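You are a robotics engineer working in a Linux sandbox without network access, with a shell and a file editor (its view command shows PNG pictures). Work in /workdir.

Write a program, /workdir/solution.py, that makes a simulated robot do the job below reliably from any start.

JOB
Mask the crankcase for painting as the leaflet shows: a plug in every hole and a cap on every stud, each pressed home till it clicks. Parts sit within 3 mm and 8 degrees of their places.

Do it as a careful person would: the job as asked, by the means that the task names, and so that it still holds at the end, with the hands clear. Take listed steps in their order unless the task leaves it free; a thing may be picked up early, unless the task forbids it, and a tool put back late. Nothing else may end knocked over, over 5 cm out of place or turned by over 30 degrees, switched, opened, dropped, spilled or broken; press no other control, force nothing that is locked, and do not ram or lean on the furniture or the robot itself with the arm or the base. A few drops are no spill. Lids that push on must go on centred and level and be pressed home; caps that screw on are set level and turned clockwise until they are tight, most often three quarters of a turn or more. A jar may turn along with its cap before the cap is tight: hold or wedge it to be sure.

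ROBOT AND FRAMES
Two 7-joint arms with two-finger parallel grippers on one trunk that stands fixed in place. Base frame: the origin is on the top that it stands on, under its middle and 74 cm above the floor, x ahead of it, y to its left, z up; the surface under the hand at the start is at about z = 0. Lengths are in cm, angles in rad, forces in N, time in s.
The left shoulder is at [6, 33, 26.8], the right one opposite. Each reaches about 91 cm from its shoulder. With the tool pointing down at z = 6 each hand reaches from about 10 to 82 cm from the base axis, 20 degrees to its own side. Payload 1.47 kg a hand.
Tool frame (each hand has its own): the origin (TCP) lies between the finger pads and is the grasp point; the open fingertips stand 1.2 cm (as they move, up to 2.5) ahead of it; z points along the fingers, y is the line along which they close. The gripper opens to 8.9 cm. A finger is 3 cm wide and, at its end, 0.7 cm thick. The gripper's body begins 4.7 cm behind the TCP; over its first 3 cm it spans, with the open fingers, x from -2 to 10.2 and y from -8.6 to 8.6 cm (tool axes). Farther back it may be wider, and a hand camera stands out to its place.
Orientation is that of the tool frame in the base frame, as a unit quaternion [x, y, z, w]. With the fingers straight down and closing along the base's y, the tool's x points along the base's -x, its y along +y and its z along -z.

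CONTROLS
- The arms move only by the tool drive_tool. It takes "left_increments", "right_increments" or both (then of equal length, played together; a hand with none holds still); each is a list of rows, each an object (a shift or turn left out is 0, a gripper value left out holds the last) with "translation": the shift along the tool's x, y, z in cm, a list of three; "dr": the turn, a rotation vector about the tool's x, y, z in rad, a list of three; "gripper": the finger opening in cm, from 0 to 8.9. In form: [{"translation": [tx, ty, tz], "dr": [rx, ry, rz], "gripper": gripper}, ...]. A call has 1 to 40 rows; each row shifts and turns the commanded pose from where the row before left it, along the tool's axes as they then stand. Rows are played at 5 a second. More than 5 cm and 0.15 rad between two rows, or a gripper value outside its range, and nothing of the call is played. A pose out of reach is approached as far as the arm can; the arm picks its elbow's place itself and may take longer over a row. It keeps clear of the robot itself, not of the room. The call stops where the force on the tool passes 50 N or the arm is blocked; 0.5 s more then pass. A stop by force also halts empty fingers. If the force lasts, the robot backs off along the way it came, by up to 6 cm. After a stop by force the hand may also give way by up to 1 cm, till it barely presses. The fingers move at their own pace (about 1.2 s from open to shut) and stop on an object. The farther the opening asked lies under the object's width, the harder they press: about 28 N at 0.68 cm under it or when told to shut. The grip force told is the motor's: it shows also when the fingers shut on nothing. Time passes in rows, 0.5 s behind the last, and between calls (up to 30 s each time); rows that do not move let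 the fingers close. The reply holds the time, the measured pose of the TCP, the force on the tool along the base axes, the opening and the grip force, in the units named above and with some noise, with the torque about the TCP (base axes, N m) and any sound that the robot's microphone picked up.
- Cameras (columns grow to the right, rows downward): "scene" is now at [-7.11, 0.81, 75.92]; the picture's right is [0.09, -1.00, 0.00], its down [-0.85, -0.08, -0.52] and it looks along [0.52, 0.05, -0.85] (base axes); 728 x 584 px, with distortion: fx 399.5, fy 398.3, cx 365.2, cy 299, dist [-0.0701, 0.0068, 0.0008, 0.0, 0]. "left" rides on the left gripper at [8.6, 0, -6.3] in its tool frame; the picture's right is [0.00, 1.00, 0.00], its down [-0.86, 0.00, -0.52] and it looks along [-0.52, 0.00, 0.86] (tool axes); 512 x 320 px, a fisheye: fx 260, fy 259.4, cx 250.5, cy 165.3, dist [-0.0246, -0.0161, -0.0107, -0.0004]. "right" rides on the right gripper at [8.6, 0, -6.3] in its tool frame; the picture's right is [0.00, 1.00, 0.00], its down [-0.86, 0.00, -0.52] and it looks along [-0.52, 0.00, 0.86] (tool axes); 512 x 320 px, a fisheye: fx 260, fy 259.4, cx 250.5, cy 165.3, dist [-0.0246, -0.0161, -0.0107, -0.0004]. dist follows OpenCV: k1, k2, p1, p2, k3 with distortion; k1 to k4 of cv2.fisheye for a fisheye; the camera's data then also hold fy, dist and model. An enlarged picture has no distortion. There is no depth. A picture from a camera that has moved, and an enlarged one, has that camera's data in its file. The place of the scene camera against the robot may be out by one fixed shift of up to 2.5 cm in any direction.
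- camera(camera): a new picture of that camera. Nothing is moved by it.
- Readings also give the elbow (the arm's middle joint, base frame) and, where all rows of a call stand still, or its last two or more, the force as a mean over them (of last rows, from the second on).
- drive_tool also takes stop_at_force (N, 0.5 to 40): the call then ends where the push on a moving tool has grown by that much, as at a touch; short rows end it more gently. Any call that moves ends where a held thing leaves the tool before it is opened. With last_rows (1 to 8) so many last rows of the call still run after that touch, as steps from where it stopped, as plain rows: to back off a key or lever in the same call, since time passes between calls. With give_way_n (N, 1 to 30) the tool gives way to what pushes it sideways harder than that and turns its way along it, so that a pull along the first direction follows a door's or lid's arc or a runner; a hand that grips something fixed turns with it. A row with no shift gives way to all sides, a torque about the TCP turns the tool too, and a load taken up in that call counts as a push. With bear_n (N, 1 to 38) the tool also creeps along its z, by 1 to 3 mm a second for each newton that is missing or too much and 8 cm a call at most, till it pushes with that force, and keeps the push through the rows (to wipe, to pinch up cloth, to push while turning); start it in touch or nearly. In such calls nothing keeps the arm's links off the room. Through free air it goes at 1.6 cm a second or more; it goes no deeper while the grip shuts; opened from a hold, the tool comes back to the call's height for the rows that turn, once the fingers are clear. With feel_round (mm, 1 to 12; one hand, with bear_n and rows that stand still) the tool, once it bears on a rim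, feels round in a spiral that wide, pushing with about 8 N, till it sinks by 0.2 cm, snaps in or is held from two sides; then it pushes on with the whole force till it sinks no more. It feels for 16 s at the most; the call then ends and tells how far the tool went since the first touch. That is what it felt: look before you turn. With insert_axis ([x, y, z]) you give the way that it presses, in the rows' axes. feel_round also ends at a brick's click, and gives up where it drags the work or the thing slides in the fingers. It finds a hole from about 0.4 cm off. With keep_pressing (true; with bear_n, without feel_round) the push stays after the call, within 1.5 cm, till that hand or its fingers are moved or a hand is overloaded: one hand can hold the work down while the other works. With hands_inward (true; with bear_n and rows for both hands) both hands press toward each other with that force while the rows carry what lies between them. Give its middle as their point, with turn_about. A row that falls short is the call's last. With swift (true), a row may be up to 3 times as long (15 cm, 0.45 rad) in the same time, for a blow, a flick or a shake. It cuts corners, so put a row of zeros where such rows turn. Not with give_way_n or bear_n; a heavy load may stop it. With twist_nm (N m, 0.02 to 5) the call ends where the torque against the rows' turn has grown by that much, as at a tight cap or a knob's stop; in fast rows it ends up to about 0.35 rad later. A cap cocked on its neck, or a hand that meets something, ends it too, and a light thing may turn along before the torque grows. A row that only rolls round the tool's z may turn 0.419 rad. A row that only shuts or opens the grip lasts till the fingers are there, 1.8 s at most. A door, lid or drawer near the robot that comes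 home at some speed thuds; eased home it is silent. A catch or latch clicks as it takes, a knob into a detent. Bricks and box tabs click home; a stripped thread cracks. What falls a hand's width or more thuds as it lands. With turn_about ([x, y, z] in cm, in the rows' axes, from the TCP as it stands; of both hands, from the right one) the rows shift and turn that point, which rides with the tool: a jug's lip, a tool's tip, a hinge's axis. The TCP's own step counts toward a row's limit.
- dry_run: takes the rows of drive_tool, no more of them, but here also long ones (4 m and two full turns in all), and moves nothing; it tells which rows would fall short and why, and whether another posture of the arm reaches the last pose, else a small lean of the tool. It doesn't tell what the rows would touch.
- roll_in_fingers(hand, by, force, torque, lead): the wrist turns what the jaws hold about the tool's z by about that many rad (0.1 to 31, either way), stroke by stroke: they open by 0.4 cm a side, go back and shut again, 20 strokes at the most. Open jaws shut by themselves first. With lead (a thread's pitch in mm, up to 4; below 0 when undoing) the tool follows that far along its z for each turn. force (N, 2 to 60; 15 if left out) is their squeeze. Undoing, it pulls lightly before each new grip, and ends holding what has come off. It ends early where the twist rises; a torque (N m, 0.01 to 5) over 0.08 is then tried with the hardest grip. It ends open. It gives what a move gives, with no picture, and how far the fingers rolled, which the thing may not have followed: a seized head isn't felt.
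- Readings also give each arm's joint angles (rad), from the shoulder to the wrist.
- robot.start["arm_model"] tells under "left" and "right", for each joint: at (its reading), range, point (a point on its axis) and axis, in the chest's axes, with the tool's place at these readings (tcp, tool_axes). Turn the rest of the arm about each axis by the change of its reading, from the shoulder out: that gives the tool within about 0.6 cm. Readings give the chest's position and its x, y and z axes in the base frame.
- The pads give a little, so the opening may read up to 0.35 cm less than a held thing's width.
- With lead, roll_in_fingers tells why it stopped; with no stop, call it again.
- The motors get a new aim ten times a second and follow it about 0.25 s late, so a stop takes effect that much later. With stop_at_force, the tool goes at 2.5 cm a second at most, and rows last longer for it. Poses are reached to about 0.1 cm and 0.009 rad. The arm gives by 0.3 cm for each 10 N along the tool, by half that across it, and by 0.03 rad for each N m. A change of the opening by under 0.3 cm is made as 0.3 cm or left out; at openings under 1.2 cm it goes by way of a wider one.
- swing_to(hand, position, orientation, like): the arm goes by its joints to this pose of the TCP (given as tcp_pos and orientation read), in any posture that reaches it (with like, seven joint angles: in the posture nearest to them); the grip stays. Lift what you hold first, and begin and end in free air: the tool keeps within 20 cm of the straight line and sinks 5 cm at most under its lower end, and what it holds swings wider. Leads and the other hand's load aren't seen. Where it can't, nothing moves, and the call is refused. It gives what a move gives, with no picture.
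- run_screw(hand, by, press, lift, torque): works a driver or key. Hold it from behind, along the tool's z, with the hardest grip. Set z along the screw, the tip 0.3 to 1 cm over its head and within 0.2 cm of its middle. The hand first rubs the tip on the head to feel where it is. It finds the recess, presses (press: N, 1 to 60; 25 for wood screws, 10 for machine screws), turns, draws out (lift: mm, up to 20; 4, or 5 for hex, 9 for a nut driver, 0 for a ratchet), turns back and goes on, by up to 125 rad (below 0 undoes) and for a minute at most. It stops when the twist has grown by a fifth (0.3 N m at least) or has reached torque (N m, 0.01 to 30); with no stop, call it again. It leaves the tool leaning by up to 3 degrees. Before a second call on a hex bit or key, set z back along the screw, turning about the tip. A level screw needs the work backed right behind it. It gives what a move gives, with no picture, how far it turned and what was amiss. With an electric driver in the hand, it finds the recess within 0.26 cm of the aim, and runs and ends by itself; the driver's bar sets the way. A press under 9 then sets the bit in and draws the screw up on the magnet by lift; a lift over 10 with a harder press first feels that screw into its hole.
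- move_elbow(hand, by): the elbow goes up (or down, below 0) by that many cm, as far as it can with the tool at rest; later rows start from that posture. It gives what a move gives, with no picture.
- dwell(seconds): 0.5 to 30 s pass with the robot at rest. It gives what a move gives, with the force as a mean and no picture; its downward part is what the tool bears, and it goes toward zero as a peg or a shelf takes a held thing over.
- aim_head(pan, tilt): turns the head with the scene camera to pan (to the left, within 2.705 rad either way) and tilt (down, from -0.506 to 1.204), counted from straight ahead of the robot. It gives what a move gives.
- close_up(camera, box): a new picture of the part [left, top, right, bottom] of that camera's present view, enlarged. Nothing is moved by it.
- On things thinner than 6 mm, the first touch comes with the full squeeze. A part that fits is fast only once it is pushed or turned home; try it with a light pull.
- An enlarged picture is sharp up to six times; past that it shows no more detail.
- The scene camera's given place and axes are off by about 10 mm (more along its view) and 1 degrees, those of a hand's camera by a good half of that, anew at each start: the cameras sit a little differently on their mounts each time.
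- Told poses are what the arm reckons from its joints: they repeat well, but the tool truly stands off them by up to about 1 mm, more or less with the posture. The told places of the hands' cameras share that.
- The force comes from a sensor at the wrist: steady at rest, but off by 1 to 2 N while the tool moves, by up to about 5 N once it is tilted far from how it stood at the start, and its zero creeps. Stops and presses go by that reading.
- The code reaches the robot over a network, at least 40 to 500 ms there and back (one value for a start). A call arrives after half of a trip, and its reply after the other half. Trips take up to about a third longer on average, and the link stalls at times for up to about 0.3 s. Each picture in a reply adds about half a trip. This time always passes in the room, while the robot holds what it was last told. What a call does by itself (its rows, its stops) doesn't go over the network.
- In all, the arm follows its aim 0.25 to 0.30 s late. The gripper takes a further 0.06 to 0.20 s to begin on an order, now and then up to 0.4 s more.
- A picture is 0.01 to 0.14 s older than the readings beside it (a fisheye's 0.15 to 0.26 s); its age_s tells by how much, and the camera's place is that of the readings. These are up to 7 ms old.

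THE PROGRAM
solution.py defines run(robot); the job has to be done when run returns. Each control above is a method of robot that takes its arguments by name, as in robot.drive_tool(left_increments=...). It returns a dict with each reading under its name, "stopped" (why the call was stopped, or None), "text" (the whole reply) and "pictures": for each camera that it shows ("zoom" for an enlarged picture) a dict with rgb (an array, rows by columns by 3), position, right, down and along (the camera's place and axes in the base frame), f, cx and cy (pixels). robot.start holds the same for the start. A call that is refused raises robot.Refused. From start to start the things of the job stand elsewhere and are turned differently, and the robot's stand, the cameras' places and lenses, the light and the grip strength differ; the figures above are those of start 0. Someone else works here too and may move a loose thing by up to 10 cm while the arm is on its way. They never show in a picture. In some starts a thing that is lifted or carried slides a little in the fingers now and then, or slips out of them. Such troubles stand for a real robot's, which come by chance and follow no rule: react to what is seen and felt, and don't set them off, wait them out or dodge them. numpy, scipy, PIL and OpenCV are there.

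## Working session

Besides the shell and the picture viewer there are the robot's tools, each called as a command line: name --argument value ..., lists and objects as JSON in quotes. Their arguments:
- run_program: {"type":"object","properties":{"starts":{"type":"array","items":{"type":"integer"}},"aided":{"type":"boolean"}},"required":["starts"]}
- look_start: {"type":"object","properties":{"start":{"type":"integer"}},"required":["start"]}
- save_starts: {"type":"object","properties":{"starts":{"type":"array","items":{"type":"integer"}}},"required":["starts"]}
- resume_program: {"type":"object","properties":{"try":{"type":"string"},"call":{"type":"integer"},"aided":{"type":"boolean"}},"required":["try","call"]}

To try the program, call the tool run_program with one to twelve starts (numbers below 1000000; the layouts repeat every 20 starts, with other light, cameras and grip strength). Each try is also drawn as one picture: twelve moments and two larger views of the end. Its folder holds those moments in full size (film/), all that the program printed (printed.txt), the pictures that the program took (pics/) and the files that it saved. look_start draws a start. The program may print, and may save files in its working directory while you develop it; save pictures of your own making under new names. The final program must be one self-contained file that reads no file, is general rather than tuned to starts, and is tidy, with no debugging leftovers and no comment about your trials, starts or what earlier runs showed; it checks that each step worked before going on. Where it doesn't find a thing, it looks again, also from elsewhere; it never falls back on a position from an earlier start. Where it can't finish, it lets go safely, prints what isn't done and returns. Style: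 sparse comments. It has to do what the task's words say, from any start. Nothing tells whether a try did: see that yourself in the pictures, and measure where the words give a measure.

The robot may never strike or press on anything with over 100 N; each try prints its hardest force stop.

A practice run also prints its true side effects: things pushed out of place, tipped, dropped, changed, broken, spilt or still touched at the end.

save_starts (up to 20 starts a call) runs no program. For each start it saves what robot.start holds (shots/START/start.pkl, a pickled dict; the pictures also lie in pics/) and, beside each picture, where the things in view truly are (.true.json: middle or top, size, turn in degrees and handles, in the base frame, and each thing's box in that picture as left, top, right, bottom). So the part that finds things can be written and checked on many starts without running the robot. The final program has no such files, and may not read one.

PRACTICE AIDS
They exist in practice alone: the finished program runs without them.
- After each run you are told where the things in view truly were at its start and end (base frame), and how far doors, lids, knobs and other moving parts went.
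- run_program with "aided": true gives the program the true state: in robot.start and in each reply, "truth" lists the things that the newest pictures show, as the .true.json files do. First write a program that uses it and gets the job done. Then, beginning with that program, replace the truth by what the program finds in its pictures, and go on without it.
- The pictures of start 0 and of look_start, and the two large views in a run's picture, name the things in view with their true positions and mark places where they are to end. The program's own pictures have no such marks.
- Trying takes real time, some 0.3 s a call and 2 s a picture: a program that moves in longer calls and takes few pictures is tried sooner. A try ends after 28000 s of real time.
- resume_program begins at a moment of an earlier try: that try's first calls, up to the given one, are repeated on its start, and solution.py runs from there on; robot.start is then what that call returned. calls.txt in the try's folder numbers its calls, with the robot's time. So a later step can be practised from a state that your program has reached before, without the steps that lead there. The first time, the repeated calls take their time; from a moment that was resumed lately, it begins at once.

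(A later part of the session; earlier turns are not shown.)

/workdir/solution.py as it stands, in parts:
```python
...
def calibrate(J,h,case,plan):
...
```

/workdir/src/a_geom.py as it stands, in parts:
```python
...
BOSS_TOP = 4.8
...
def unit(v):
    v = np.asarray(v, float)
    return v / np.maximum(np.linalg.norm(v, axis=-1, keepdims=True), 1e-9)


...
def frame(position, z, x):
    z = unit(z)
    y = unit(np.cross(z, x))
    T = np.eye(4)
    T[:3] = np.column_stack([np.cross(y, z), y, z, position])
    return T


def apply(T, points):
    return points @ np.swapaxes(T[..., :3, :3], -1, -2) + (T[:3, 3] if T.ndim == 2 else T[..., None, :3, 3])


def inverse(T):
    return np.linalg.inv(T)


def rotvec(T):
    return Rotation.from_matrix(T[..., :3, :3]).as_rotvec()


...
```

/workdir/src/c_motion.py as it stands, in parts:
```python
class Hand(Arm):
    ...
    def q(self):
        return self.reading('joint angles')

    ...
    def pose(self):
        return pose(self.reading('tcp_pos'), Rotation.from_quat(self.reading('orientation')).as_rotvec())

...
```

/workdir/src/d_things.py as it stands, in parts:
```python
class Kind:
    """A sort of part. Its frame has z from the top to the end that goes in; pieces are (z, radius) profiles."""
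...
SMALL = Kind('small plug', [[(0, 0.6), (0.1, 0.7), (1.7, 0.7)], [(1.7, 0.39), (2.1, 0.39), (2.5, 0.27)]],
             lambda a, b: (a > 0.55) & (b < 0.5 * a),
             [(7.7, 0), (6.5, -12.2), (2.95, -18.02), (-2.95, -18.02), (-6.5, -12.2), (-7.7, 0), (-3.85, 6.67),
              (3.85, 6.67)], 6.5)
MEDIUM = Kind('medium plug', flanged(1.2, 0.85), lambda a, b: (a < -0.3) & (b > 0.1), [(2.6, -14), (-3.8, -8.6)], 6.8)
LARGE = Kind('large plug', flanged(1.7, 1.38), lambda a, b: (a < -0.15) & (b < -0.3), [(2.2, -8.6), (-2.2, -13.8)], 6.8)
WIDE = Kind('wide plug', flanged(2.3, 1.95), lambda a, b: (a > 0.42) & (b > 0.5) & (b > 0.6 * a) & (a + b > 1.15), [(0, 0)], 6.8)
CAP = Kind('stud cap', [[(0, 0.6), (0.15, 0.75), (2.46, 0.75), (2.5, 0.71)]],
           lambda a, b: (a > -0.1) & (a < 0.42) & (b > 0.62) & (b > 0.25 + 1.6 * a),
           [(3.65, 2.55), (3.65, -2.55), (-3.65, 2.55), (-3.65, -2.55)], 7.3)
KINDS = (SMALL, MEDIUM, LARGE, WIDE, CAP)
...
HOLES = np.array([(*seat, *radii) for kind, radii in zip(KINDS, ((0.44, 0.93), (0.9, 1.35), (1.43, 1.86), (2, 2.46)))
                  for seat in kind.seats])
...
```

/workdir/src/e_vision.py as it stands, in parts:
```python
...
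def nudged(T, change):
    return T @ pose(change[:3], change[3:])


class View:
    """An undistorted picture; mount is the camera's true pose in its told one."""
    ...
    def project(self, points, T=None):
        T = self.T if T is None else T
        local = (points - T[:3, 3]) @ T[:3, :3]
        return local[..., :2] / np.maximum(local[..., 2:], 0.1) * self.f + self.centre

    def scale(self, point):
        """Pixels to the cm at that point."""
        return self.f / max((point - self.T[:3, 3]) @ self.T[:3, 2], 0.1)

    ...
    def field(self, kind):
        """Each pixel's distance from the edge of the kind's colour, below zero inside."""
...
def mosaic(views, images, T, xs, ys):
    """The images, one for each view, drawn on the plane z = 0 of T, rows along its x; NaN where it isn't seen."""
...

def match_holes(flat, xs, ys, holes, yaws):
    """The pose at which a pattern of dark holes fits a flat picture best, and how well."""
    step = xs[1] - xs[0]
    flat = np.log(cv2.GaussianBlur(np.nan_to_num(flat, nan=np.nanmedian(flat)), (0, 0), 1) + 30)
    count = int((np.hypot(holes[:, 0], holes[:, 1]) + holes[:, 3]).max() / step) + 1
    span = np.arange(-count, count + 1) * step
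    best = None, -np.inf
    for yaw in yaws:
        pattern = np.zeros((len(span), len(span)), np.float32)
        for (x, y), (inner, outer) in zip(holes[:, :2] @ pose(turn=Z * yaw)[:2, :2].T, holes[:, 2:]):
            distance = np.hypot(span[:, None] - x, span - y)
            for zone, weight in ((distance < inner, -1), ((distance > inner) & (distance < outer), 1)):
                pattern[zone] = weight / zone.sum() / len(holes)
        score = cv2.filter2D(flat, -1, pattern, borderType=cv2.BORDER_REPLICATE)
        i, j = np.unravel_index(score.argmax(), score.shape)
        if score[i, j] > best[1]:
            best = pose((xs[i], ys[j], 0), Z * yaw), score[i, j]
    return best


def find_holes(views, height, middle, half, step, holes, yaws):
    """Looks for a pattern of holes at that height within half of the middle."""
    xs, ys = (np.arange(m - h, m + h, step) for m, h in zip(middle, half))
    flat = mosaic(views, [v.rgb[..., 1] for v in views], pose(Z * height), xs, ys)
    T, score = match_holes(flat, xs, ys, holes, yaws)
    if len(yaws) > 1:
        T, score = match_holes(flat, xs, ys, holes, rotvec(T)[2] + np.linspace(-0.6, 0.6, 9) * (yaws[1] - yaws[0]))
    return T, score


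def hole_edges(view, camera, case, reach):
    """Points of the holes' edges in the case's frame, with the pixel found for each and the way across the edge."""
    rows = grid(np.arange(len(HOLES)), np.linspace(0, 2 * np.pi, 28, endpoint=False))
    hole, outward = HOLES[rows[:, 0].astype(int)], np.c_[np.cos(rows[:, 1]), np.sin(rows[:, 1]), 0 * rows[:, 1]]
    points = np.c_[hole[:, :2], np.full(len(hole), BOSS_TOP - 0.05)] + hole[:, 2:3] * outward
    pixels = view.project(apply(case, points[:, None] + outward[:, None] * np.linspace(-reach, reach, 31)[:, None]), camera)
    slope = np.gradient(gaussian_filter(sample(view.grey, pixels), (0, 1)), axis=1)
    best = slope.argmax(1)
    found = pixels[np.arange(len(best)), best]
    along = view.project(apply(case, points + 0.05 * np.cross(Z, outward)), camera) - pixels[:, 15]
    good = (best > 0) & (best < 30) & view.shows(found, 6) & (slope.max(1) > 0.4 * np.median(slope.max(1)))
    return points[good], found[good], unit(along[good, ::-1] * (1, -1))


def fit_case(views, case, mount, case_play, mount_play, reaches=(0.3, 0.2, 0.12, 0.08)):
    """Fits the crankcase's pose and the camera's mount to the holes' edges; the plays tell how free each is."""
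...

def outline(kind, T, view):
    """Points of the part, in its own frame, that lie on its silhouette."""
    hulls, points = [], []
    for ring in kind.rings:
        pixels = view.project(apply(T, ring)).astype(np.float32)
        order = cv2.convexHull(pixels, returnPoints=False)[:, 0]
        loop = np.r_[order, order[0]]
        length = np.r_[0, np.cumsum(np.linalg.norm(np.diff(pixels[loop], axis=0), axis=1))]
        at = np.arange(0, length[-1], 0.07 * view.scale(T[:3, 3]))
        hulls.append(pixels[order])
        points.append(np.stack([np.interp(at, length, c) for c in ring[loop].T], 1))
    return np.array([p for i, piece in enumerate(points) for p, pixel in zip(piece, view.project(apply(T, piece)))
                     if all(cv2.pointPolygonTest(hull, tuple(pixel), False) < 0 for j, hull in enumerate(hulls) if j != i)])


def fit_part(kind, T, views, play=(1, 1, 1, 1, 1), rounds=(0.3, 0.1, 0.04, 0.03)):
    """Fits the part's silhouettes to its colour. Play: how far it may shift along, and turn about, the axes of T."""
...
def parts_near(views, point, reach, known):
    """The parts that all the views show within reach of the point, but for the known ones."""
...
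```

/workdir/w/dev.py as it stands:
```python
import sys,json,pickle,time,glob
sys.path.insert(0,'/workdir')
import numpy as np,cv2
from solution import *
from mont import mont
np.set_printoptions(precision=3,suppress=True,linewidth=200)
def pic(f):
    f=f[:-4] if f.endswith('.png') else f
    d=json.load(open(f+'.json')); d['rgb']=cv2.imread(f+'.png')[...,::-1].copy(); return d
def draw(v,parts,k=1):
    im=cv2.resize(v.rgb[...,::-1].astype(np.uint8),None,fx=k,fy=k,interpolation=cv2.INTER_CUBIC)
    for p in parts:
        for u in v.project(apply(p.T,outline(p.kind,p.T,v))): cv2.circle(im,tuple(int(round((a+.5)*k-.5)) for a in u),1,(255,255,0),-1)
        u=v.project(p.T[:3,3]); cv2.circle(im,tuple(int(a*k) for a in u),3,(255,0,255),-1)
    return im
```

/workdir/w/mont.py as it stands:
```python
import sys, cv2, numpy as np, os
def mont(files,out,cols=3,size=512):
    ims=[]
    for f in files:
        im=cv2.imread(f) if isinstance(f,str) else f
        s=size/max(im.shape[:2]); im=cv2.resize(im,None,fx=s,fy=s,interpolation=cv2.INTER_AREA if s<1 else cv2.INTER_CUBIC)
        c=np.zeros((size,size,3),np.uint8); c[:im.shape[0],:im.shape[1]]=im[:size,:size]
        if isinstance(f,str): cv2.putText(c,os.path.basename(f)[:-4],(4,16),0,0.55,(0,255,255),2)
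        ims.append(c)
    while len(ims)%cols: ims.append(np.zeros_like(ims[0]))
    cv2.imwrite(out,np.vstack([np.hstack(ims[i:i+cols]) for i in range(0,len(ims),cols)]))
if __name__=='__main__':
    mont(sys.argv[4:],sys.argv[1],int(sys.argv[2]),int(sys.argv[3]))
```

View /workdir/w/m.png

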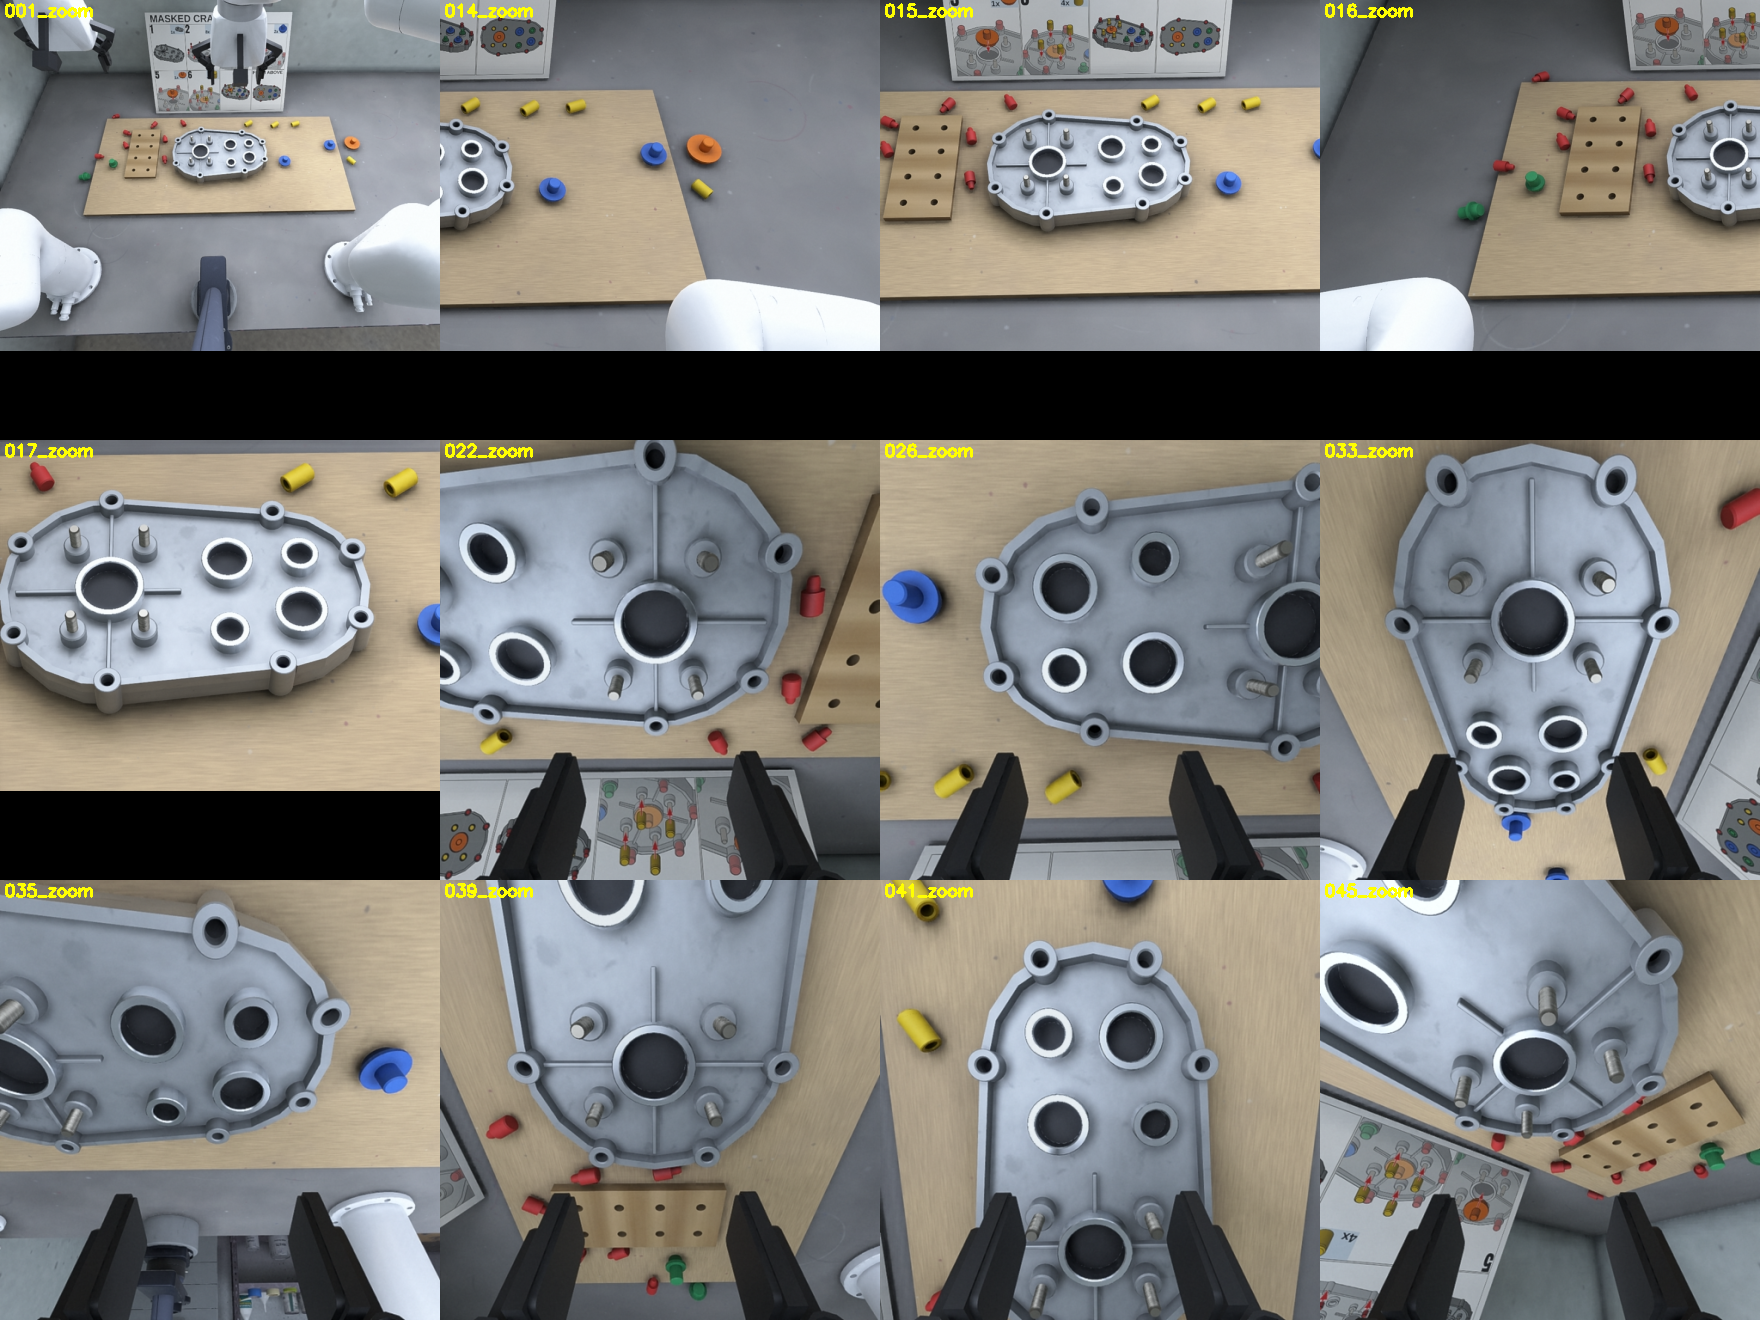

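```bash
cd /workdir/src; python3 - <<'E'
s=open('e_vision.py').read()
s=s.replace('''def match_holes(flat, xs, ys, holes, yaws):
    """The pose at which a pattern of dark holes fits a flat picture best, and how well."""
    step = xs[1] - xs[0]
    flat = np.log(cv2.GaussianBlur(np.nan_to_num(flat, nan=np.nanmedian(flat)), (0, 0), 1) + 30)
    count = int((np.hypot(holes[:, 0], holes[:, 1]) + holes[:, 3]).max() / step) + 1
    span = np.arange(-count, count + 1) * step
''','''def find_holes(views, holes, height, middle, half, step, yaws):
    """The pose, within half of the middle, at which a pattern of dark holes fits best, and how well."""
    count = int((np.hypot(holes[:, 0], holes[:, 1]) + holes[:, 3]).max() / step) + 1
    span = np.arange(-count, count + 1) * step
    xs, ys = (np.arange(m - h + span[0], m + h + span[-1], step) for m, h in zip(middle, half))
    flat = mosaic(views, [v.rgb[..., 1] for v in views], pose(Z * height), xs, ys)
    flat = np.log(cv2.GaussianBlur(np.nan_to_num(flat, nan=views[0].grey.mean()), (0, 0), 1) + 30)
''')
s=s.replace('''        score = cv2.filter2D(flat, -1, pattern, borderType=cv2.BORDER_REPLICATE)
        i, j = np.unravel_index(score.argmax(), score.shape)
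        if score[i, j] > best[1]:
            best = pose((xs[i], ys[j], 0), Z * yaw), score[i, j]
''','''        score = cv2.matchTemplate(flat, pattern, cv2.TM_CCORR)
        i, j = np.unravel_index(score.argmax(), score.shape)
        if score[i, j] > best[1]:
            best = pose((xs[i + count], ys[j + count], 0), Z * yaw), score[i, j]
''')
a=s.index("def find_holes(views, height"); b=s.index("def hole_edges(")
s=s[:a]+s[b:]
open('e_vision.py','w').write(s)
E
./mk.sh a_geom.py b_arm.py c_motion.py d_things.py e_vision.py x_base.py; cd ../w; cat >> dev.py <<'E'
def lv(e,M):
    T=e[4]; return View(dict(rgb=e[3],position=T[:3,3],along=T[:3,2],right=T[:3,0],f=e[5],cx=e[6][0],cy=e[6][1]),M)
E
cat > t2.py <<'E'
from dev import *
I=np.eye(4); out=[]; ims=[]
for run,c in (('012_start18',(32.5,3.5)),('012_start6',(37.5,3.5))):
  log=pickle.load(open(f'../runs/{run}/log.pkl','rb'))
  for side in ('left','right'):
    views=[lv(e,I) for e in log if e[0]=='cal' and e[1]==side]
    hits=[find_holes([v],HOLES,4.8,c,(4.5,4.5),.12,[0]) for v in views]
    A=np.vstack([np.c_[np.eye(2),-v.told[:2,:2]] for v in views]); b=np.concatenate([T[:2,3] for T,s in hits])
    x=np.linalg.lstsq(A,b,rcond=None)[0]; print(x,(A@x-b).std(),np.array([s for T,s in hits]))
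    C,M,e=fit_case(views,pose((*x[:2],0)),pose((*x[2:],0)),(1,1,0,0,0,.05),(.5,.5,.5,.01,.01,.01)); print(side,C[:3,3],rotvec(C),M[:3,3],rotvec(M),e)
    es=[e for e in log if e[0]!='cal' and e[1]==side]
    for a,b in zip(es,es[1:]):
        if a[0][0]!=b[0][0]: continue
        t=a[0][0]; vs=[lv(a,M),lv(b,M)]; p=np.array(t['centre']); t0=time.time()
        ps=parts_near(vs,p,5,[]); P=min(ps,key=lambda q:np.linalg.norm(q.middle-p)); u=P.T[:3,2]
        print(t['name'],P.kind.name==t['name'],(P.middle-p).round(2),'tilt',t['tilt'],round(np.degrees(np.arccos(-u[2])),1),'yaw',t['yaw'],round(np.degrees(np.arctan2(u[1],u[0]))),'e',np.array([P.error]+[q.error for q in ps if q is not P]),round(time.time()-t0,1))
        out.append((P.kind.name,P.T,a,b,M))
        if t['tilt'] not in(0,90) or len(ps)>3: ims+=[draw(v,ps) for v in vs]
pickle.dump(out,open('fits.pkl','wb')); mont(ims[:12],'m.png',4,480)
E
python3 t2.py
```

```text
[32.492  3.52   0.282 -0.299] 0.03783954600778629 [0.529 0.652 0.552 0.479 0.29  0.546 0.312]
left [32.485  3.579  0.   ] [0.    0.    0.005] [ 0.232 -0.086  0.267] [ 0.01   0.004 -0.01 ] 0.028361890087066063
small plug True [-0.04 -0.13  0.04] tilt 90 90.2 yaw -148.0 -156 e [0.016 0.018 0.013] 0.8
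small plug True [ 0.07 -0.12  0.13] tilt 90 90.8 yaw 174.0 174 e [0.033] 0.3
small plug True [-0.05 -0.17 -0.04] tilt 90 90.7 yaw 12.0 24 e [0.015 0.021] 0.5
small plug True [-0.02 -0.03  0.06] tilt 0 0.3 yaw -90.0 141 e [0.017] 0.3
small plug True [-0.1  -0.05  0.03] tilt 119 118.6 yaw 102.0 -101 e [0.02  0.018] 0.5
small plug True [ 0.03 -0.07  0.19] tilt 90 84.9 yaw 164.0 159 e [0.032 0.035] 0.5
medium plug True [-0.04  0.01  0.1 ] tilt 0 1.7 yaw -157.0 -86 e [0.018] 0.5
medium plug True [-0.08  0.04  0.13] tilt 0 1.3 yaw -19.0 139 e [0.019 0.021] 0.7
[32.552  3.581  0.053 -0.062] 0.07420059144279254 [0.447 0.467 0.455 0.431 0.238 0.453 0.373]
right [32.521  3.556  0.   ] [ 0.     0.    -0.006] [ 0.058 -0.047 -0.462] [-0.004 -0.003  0.017] 0.033426337374044046
small plug True [ 0.08 -0.08  0.02] tilt 90 93.0 yaw -4.0 6 e [0.024] 0.4
small plug True [ 0.01 -0.06  0.02] tilt 90 89.2 yaw -70.0 -76 e [0.018] 0.4
large plug True [-0.03  0.    0.21] tilt 0 3.0 yaw 103.0 -14 e [0.021] 0.5
large plug True [-0.02 -0.06  0.09] tilt 0 3.1 yaw -80.0 78 e [0.013 0.013] 0.6
wide plug True [0.01 0.07 0.15] tilt 0 2.8 yaw 89.0 -63 e [0.014] 0.6
stud cap True [-0.05 -0.08  0.02] tilt 90 90.8 yaw 123.0 114 e [0.016 0.01 ] 0.8
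stud cap True [-0.01 -0.02 -0.01] tilt 53 53.0 yaw -90.0 -94 e [0.016] 0.4
[37.666  2.978  0.433 -0.878] 0.32234411297447263 [0.168 0.237 0.284 0.207 0.109 0.218 0.113]
left [37.649  3.169  0.   ] [ 0.     0.    -0.001] [ 0.131 -0.681  0.276] [0.001 0.016 0.004] 0.04901459699145801
small plug True [ 0.18 -0.65  0.44] tilt 119 120.5 yaw 0.0 145 e [0.055] 0.3
small plug True [-0.09 -0.48  0.04] tilt 90 128.9 yaw 68.0 24 e [0.065 0.04 ] 0.6
small plug True [-0.49 -0.38  0.81] tilt 90 87.4 yaw -130.0 -97 e [0.025] 0.3
small plug True [-0.56 -0.39  0.79] tilt 90 92.7 yaw -10.0 30 e [0.022 0.02 ] 0.5
small plug True [ 0.1  -0.69 -0.51] tilt 90 96.3 yaw -10.0 30 e [0.07] 0.3
small plug True [ 0.28 -0.58  0.87] tilt 90 92.0 yaw -102.0 -117 e [0.017 0.025] 0.5
small plug True [ 0.09 -0.46 -1.03] tilt 90 30.0 yaw -119.0 168 e [0.069] 0.3
medium plug True [-0.54 -0.36  0.97] tilt 0 3.8 yaw 18.0 64 e [0.024 0.03 ] 0.6
medium plug True [-0.48 -0.24  0.32] tilt 106 51.7 yaw -176.0 -89 e [0.069] 0.5
[37.586  3.547  0.638  0.139] 0.03588967796850801 [0.56  0.657 0.725 0.481 0.283 0.562 0.268]
right [37.547  3.556  0.   ] [ 0.     0.    -0.001] [ 0.55  -0.046  0.09 ] [-0.007  0.003  0.009] 0.029725241157165468
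large plug True [ 0.02  0.02 -0.71] tilt 0 171.6 yaw -179.0 -58 e [0.02] 0.4
large plug True [ 0.09 -0.   -0.71] tilt 0 171.5 yaw 107.0 -131 e [0.022] 0.5
wide plug True [ 0.1  -0.15  0.12] tilt 0 4.2 yaw 14.0 114 e [0.02] 0.5
stud cap True [ 0.06 -0.11  0.02] tilt 90 90.8 yaw -178.0 124 e [0.015] 0.4
stud cap True [ 0.06 -0.1   0.1 ] tilt 90 90.0 yaw 170.0 109 e [0.024] 0.3
stud cap True [ 0.08 -0.1   0.01] tilt 90 89.9 yaw -178.0 125 e [0.014] 0.4
```

View /workdir/w/m.png

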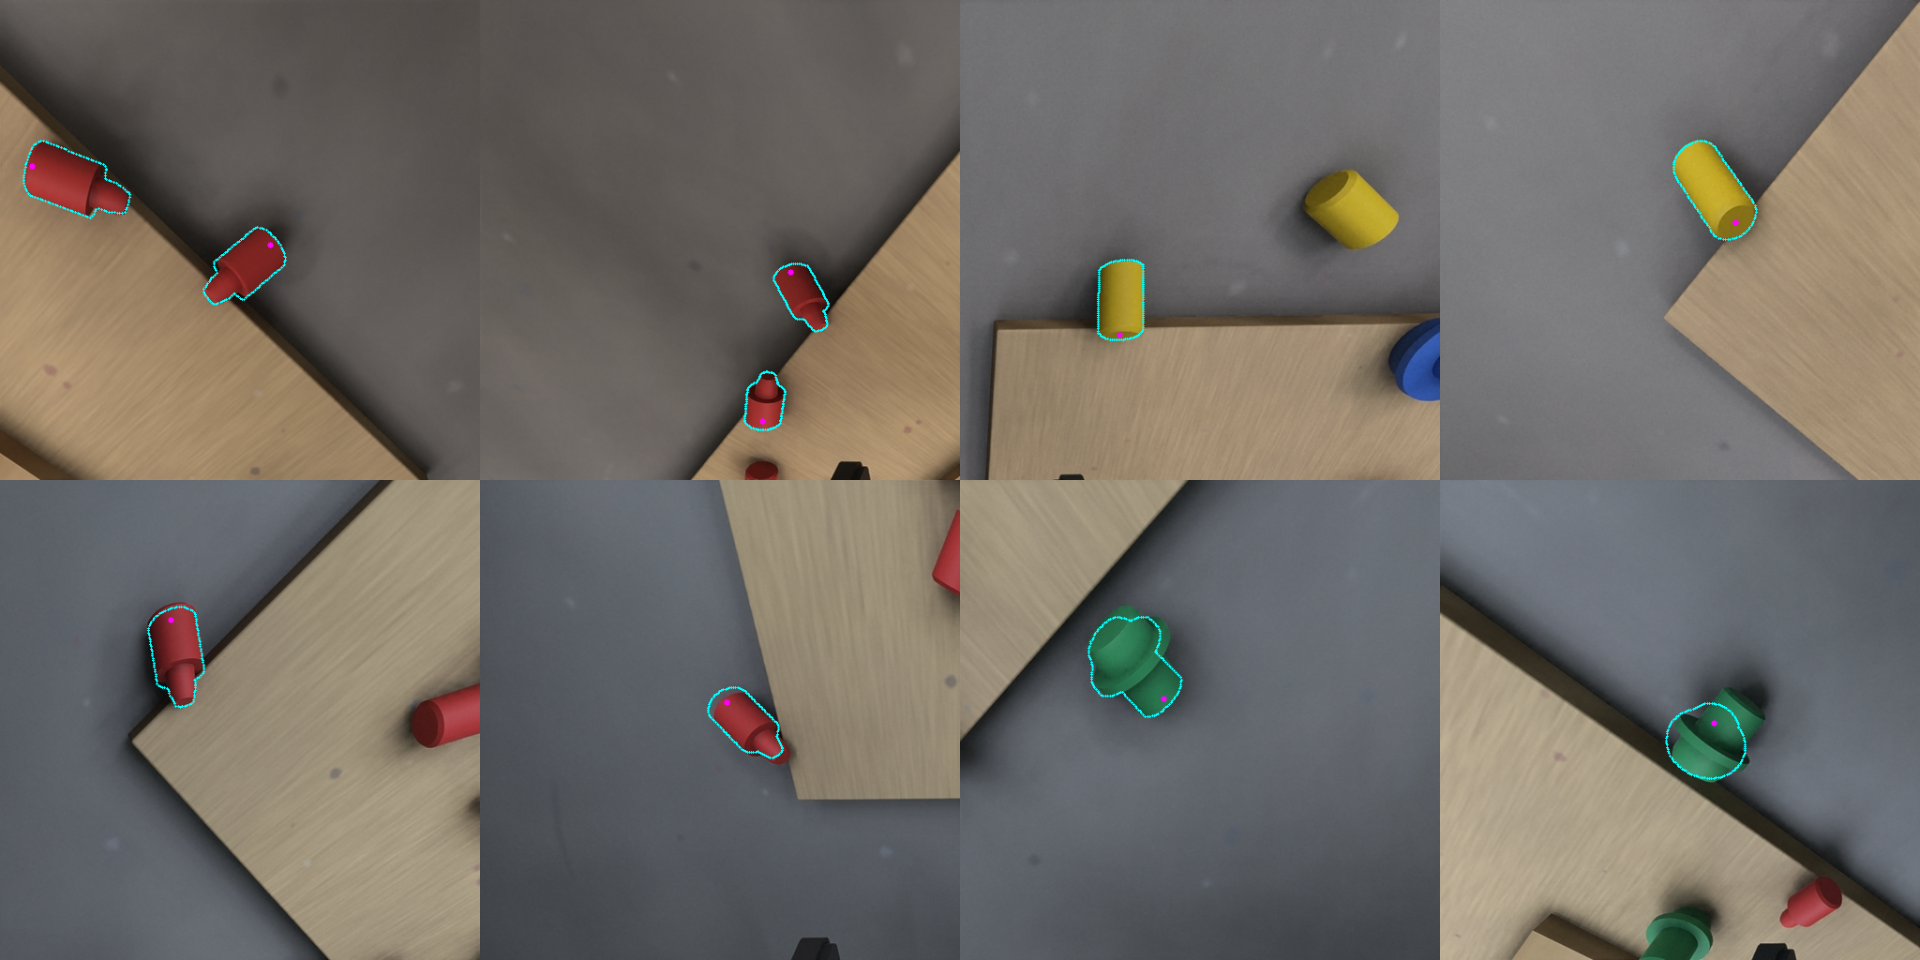

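```bash
cd /workdir/w; cat > t3.py <<'E'
from dev import *
I=np.eye(4)
run,c='012_start6',(37.5,3.5)
log=pickle.load(open(f'../runs/{run}/log.pkl','rb'))
views=[lv(e,I) for e in log if e[0]=='cal' and e[1]=='left']
for v in views:
    r=[(find_holes([v],HOLES,z,c,(4.5,4.5),.12,[0]),z) for z in np.arange(3.2,6.5,.4)]
    (T,s),z=max(r,key=lambda a:a[0][1]); 
    M0=inverse(v.told)@pose(np.r_[c-T[:2,3],4.8-z])@v.told
    C,M,e=fit_case([v],pose((*c,0)),M0,np.zeros(6),(.5,.5,.5,.01,.01,.01)); print(T[:2,3],s,z,M[:3,3],rotvec(M),e)
es=[e for e in log if e[0]!='cal' and e[0][0]['name']=='medium plug']
mont([e[3][130:400,120:390,::-1] for e in es],'m.png',4,450)
E
python3 t3.py
```

```text
[37.44  3.2 ] 0.49690202 6.0 [ 0.013 -0.602  1.252] [0.    0.011 0.008] 0.01873517610138835
[37.92  3.2 ] 0.64061296 6.0 [ 0.067 -0.688  1.195] [-0.004  0.009  0.008] 0.02170296460158588
[37.32  3.56] 0.7745151 6.0 [ 0.063 -0.665  1.223] [-0.003  0.009  0.006] 0.020834579149707468
[38.04  3.68] 0.5064341 6.0 [ 0.046 -0.619  1.133] [-0.003  0.008  0.007] 0.01627601900758587
[37.8   3.44] 0.27125177 6.0 [ 0.06  -0.618  1.166] [-0.001  0.009  0.008] 0.01866491467480871
[37.8   3.92] 0.55374134 6.0 [ 0.038 -0.672  1.207] [-0.005  0.011  0.008] 0.028353102917375195
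[37.2   2.84] 0.3256058 6.0 [ 0.021 -0.647  1.238] [-0.004  0.01   0.008] 0.018872280979297093
```

View /workdir/w/m.png

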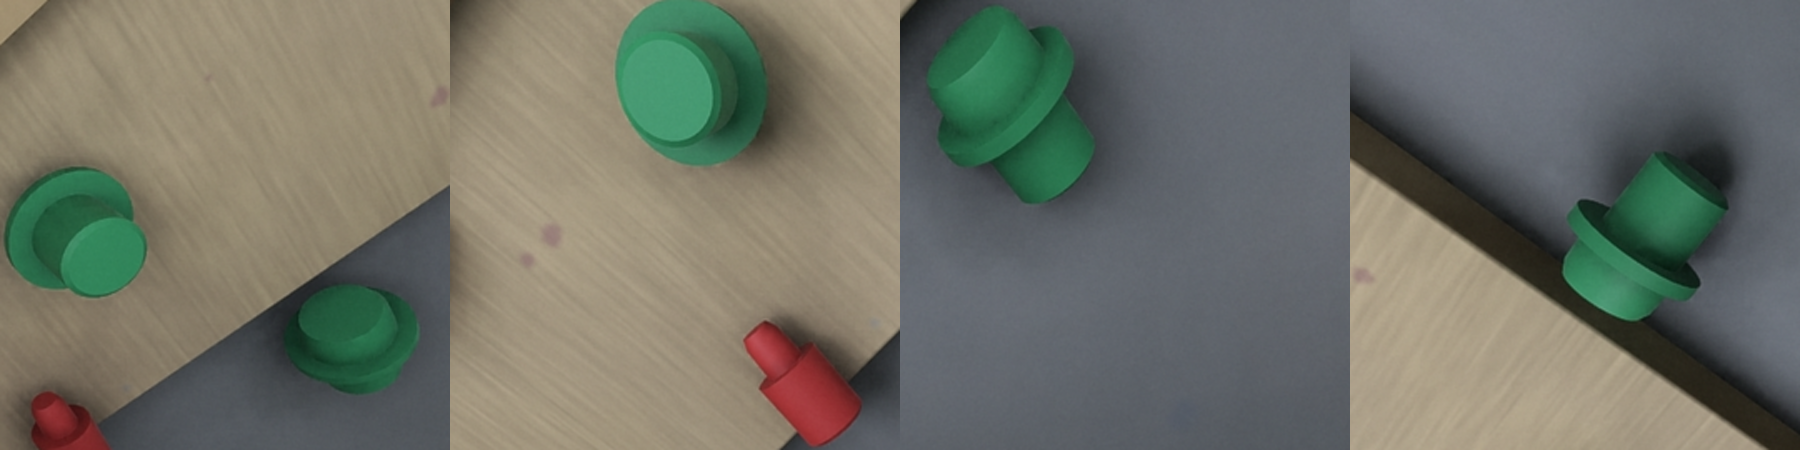

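```bash
cd /workdir/src; python3 - <<'E'
s=open('e_vision.py').read()
s=s.replace("def outline(kind, T, view):",'''def calibrate(views, case):
    """The crankcase's pose and the camera's mount from views of many sides, and how well they fit."""
    seen = []
    for view in views:
        T, _, height = max(((*find_holes([view], HOLES, z, case[:2, 3], (4.5, 4.5), 0.15, [rotvec(case)[2]]), z)
                            for z in BOSS_TOP + np.arange(-2.4, 2.5, 0.4)), key=lambda hit: hit[1])
        seen.append(T[:3, 3] + Z * (height - BOSS_TOP))
    A = np.vstack([np.c_[X, Y, -v.told[:3, :3]] for v in views])
    x = least_squares(lambda x: A @ x - np.ravel(seen), np.r_[case[:2, 3], 0, 0, 0], loss='soft_l1', f_scale=0.1).x
    return fit_case(views, pose((*x[:2], 0), rotvec(case)), pose(x[2:]), (1, 1, 0, 0, 0, 0.05), [0.5] * 3 + [0.01] * 3)


def outline(kind, T, view):''')
open('e_vision.py','w').write(s)
E
./mk.sh a_geom.py b_arm.py c_motion.py d_things.py e_vision.py x_base.py; cd ../w; cat > t4.py <<'E'
from dev import *
import solution as S
I=np.eye(4); D=[]
for run,c in (('012_start18',(32.5,3.5)),('012_start6',(37.5,3.5))):
  log=pickle.load(open(f'../runs/{run}/log.pkl','rb'))
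  for side in ('left','right'):
    views=[lv(e,I) for e in log if e[0]=='cal' and e[1]==side]; t=time.time()
    C,M,e=calibrate(views,pose((c[0]+2,c[1]-2,0))); print(side,C[:3,3],rotvec(C),M[:3,3],rotvec(M),e,time.time()-t)
    for v in views:
        _,Mv,e=fit_case([v],C,M,np.zeros(6),(.5,.5,.5,.01,.01,.01),(.1,.08)); D.append((v,C,v.told@Mv,hole_edges(v,v.told@Mv,C,.1)))
G=np.array([0]*8+[1,1,2,2,3])
def res(x):
    dxy,dr,dz,d=x[:26].reshape(13,2),x[26:30],x[30:34],x[34:].reshape(-1,6); o=[]
    for (v,C,T,(P,F,N)),dd in zip(D,d):
        j=np.abs(np.linalg.norm(P[:,None,:2]-HOLES[:,:2],axis=2)-HOLES[:,2]).argmin(1); u=unit(P[:,:2]-HOLES[j,:2])
        Q=P+np.c_[dxy[j]+u*dr[G[j],None],dz[G[j]]]
        o.append(((v.project(apply(C,Q),nudged(T,dd))-F)*N).sum(1)/v.scale(C[:3,3]))
    return np.r_[np.concatenate(o),dxy.ravel()*.3,(d*[.1,.1,.1,3,3,3]).ravel(),dz[3]*10]
x=np.zeros(34+6*len(D)); print(np.median(abs(res(x))))
r=least_squares(res,x,loss='soft_l1',f_scale=.01,max_nfev=8); x=r.x; print(np.median(abs(r.fun))); print(HOLES[:,:2]+x[:26].reshape(13,2)-x[24:26],x[26:30],x[30:34])
E
python3 t4.py
```

```text
left [32.484  3.579  0.   ] [0.    0.    0.005] [ 0.233 -0.086  0.267] [ 0.01   0.004 -0.01 ] 0.02868263734057666 3.279773712158203
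right [32.521  3.556  0.   ] [ 0.     0.    -0.006] [ 0.059 -0.047 -0.462] [-0.004 -0.004  0.017] 0.033368550871003336 2.4295530319213867
left [37.49  3.49  0.  ] [0.    0.    0.002] [ 0.021 -0.655  1.209] [-0.003  0.011  0.006] 0.025722020989633988 2.3614633083343506
right [37.547  3.556  0.   ] [ 0.     0.    -0.001] [ 0.549 -0.046  0.09 ] [-0.007  0.003  0.009] 0.029539657520785044 3.055366277694702
0.01899124526354279
0.017945438876330686
[[  7.695  -0.003]
 [  6.49  -12.2  ]
 [  2.948 -17.992]
 [ -2.952 -17.995]
 [ -6.507 -12.2  ]
 [ -7.704   0.004]
 [ -3.854   6.675]
 [  3.848   6.665]
 [  2.601 -14.   ]
 [ -3.797  -8.596]
 [  2.199  -8.601]
 [ -2.189 -13.789]
 [  0.      0.   ]] [ 0.006  0.022 -0.002  0.016] [ 0.035  0.011  0.018 -0.   ]
```

```bash
cd /workdir/src; sed -i 's/-18.02/-17.99/g' d_things.py; sed -i 's/BOSS_TOP - 0.05)/BOSS_TOP - 0.03)/' e_vision.py; ./mk.sh a_geom.py b_arm.py c_motion.py d_things.py e_vision.py x_base.py; cd ../w; cat > t5.py <<'E'
from dev import *
import solution as S
I=np.eye(4); D={k:[] for k in KINDS}
for run,c in (('012_start18',(32.5,3.5)),('012_start6',(37.5,3.5))):
  log=pickle.load(open(f'../runs/{run}/log.pkl','rb'))
  for side in ('left','right'):
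    C,M,e=calibrate([lv(e,I) for e in log if e[0]=='cal' and e[1]==side],pose((*c,0)))
    es=[e for e in log if e[0]!='cal' and e[1]==side]
    for a,b in zip(es,es[1:]):
        if a[0][0]!=b[0][0]: continue
        t=a[0][0]; vs=[lv(a,M),lv(b,M)]; p=np.array(t['centre'])
        P=min(parts_near(vs,p,3,[]),key=lambda q:np.linalg.norm(q.middle-p))
        if run.endswith('6') and side=='left': print((P.middle-p).round(2),t['tilt'],round(np.degrees(np.arccos(-P.T[2,2])),1),P.error)
        if t['tilt'] or P.kind is MEDIUM: D[P.kind]+=[(P.T,v) for v in vs]
for n,k,p in ((11,LARGE,(39.6,-20.8)),(13,LARGE,(39.6,-20.8)),(19,WIDE,(42.6,-37.3)),(21,WIDE,(42.6,-37.3))):
    v=View(pic(f'../runs/008_start15/pics/0{n}_zoom'),I); D[k].append((fit_part(k,frame((*p,4),-Z,X),[v],rounds=(.5,.3,.1,.05)).T,v))
mk={SMALL:(lambda c,d,L,r,t,e:[[(0,.7-c),(d,.7),(L,.7)],[(L,r),(t,r),(2.5,e)]],[.1,.1,1.7,.39,2.1,.27]),
 CAP:(lambda c,d,e,f:[[(0,.75-c),(d,.75),(2.5-e,.75),(2.5,.75-f)]],[.15,.15,.04,.04])}
for k,R,r in((MEDIUM,1.2,.85),(LARGE,1.7,1.38),(WIDE,2.3,1.95)):
    mk[k]=(lambda g,c,L,F,r,t,e,R=R:[[(0,g-c),(c,g),(L,g)],[(L,R),(F,R)],[(F,r),(t,r),(2.8,e)]],[.7,.1,1.7,2,r,2.4,r-.15])
ims=[]
for k,(f,x) in mk.items():
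    x=np.array(x); dat=D[k][:12]
    def cost(x,upd=False):
        K=Kind(k.name,f(*x),k.colour,k.seats,0); e=[]
        for i,(T,v) in enumerate(dat):
            v.fields[K]=v.field(k); P=fit_part(K,T,[v],rounds=(.03,)); e.append(P.error)
            if upd: dat[i]=(P.T,v)
            if upd==2 and i<2: ims.append(draw(v,[P],2)[tuple(slice(int(max(0,2*a-300)),int(2*a+300)) for a in v.project(P.middle)[::-1])])
            del v.fields[K]
        return np.mean(e)
    cost(x,1); best=cost(x,1); print(k.name,best)
    for st in(.04,.04,.02,.01):
        for i in range(len(x)):
            for sg in(1,-1):
                while True:
                    y=x.copy(); y[i]+=sg*st; c=cost(y)
                    if c<best-1e-6 and y[i]>0: best,x=c,y
                    else: break
        best=cost(x,1)
    print(x,cost(x,2))
mont(ims,'m.png',5,380)
E
python3 t5.py
```

```text
[ 0.03 -0.09  0.1 ] 119 118.6 0.02289781276384885
[ 0.02 -0.11  0.06] 90 92.1 0.016000179564508353
[ 0.03 -0.11  0.01] 90 88.1 0.018914212382907095
[-0.04 -0.12  0.06] 90 91.4 0.01859319838810095
[-0.03 -0.11  0.02] 90 91.6 0.016080624151558014
[ 0.03 -0.05  0.13] 90 91.2 0.020319274254198844
[-0.   -0.06  0.04] 90 93.5 0.018767433850833973
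[-0.02 -0.09  0.19] 0 3.0 0.018552908473902063
[ 0.01 -0.09  0.05] 106 99.1 0.03792379910300371
small plug 0.014164467880992612
[0.1  0.1  1.6  0.39 2.28 0.28] 0.007060049355667285
stud cap 0.0061036972446979745
[0.13 0.15 0.06 0.04] 0.005927526874710421
medium plug 0.015977766632839934
[0.75 0.11 1.61 1.89 0.85 2.55 0.74] 0.0077496399294503015
large plug 0.028301742922759013
[0.76 0.23 1.73 2.12 1.37 2.39 0.86] 0.01184496356603694
wide plug 0.013469559991292493
[0.77 0.07 1.57 1.93 1.95 2.5  1.82] 0.006452872385433284
```

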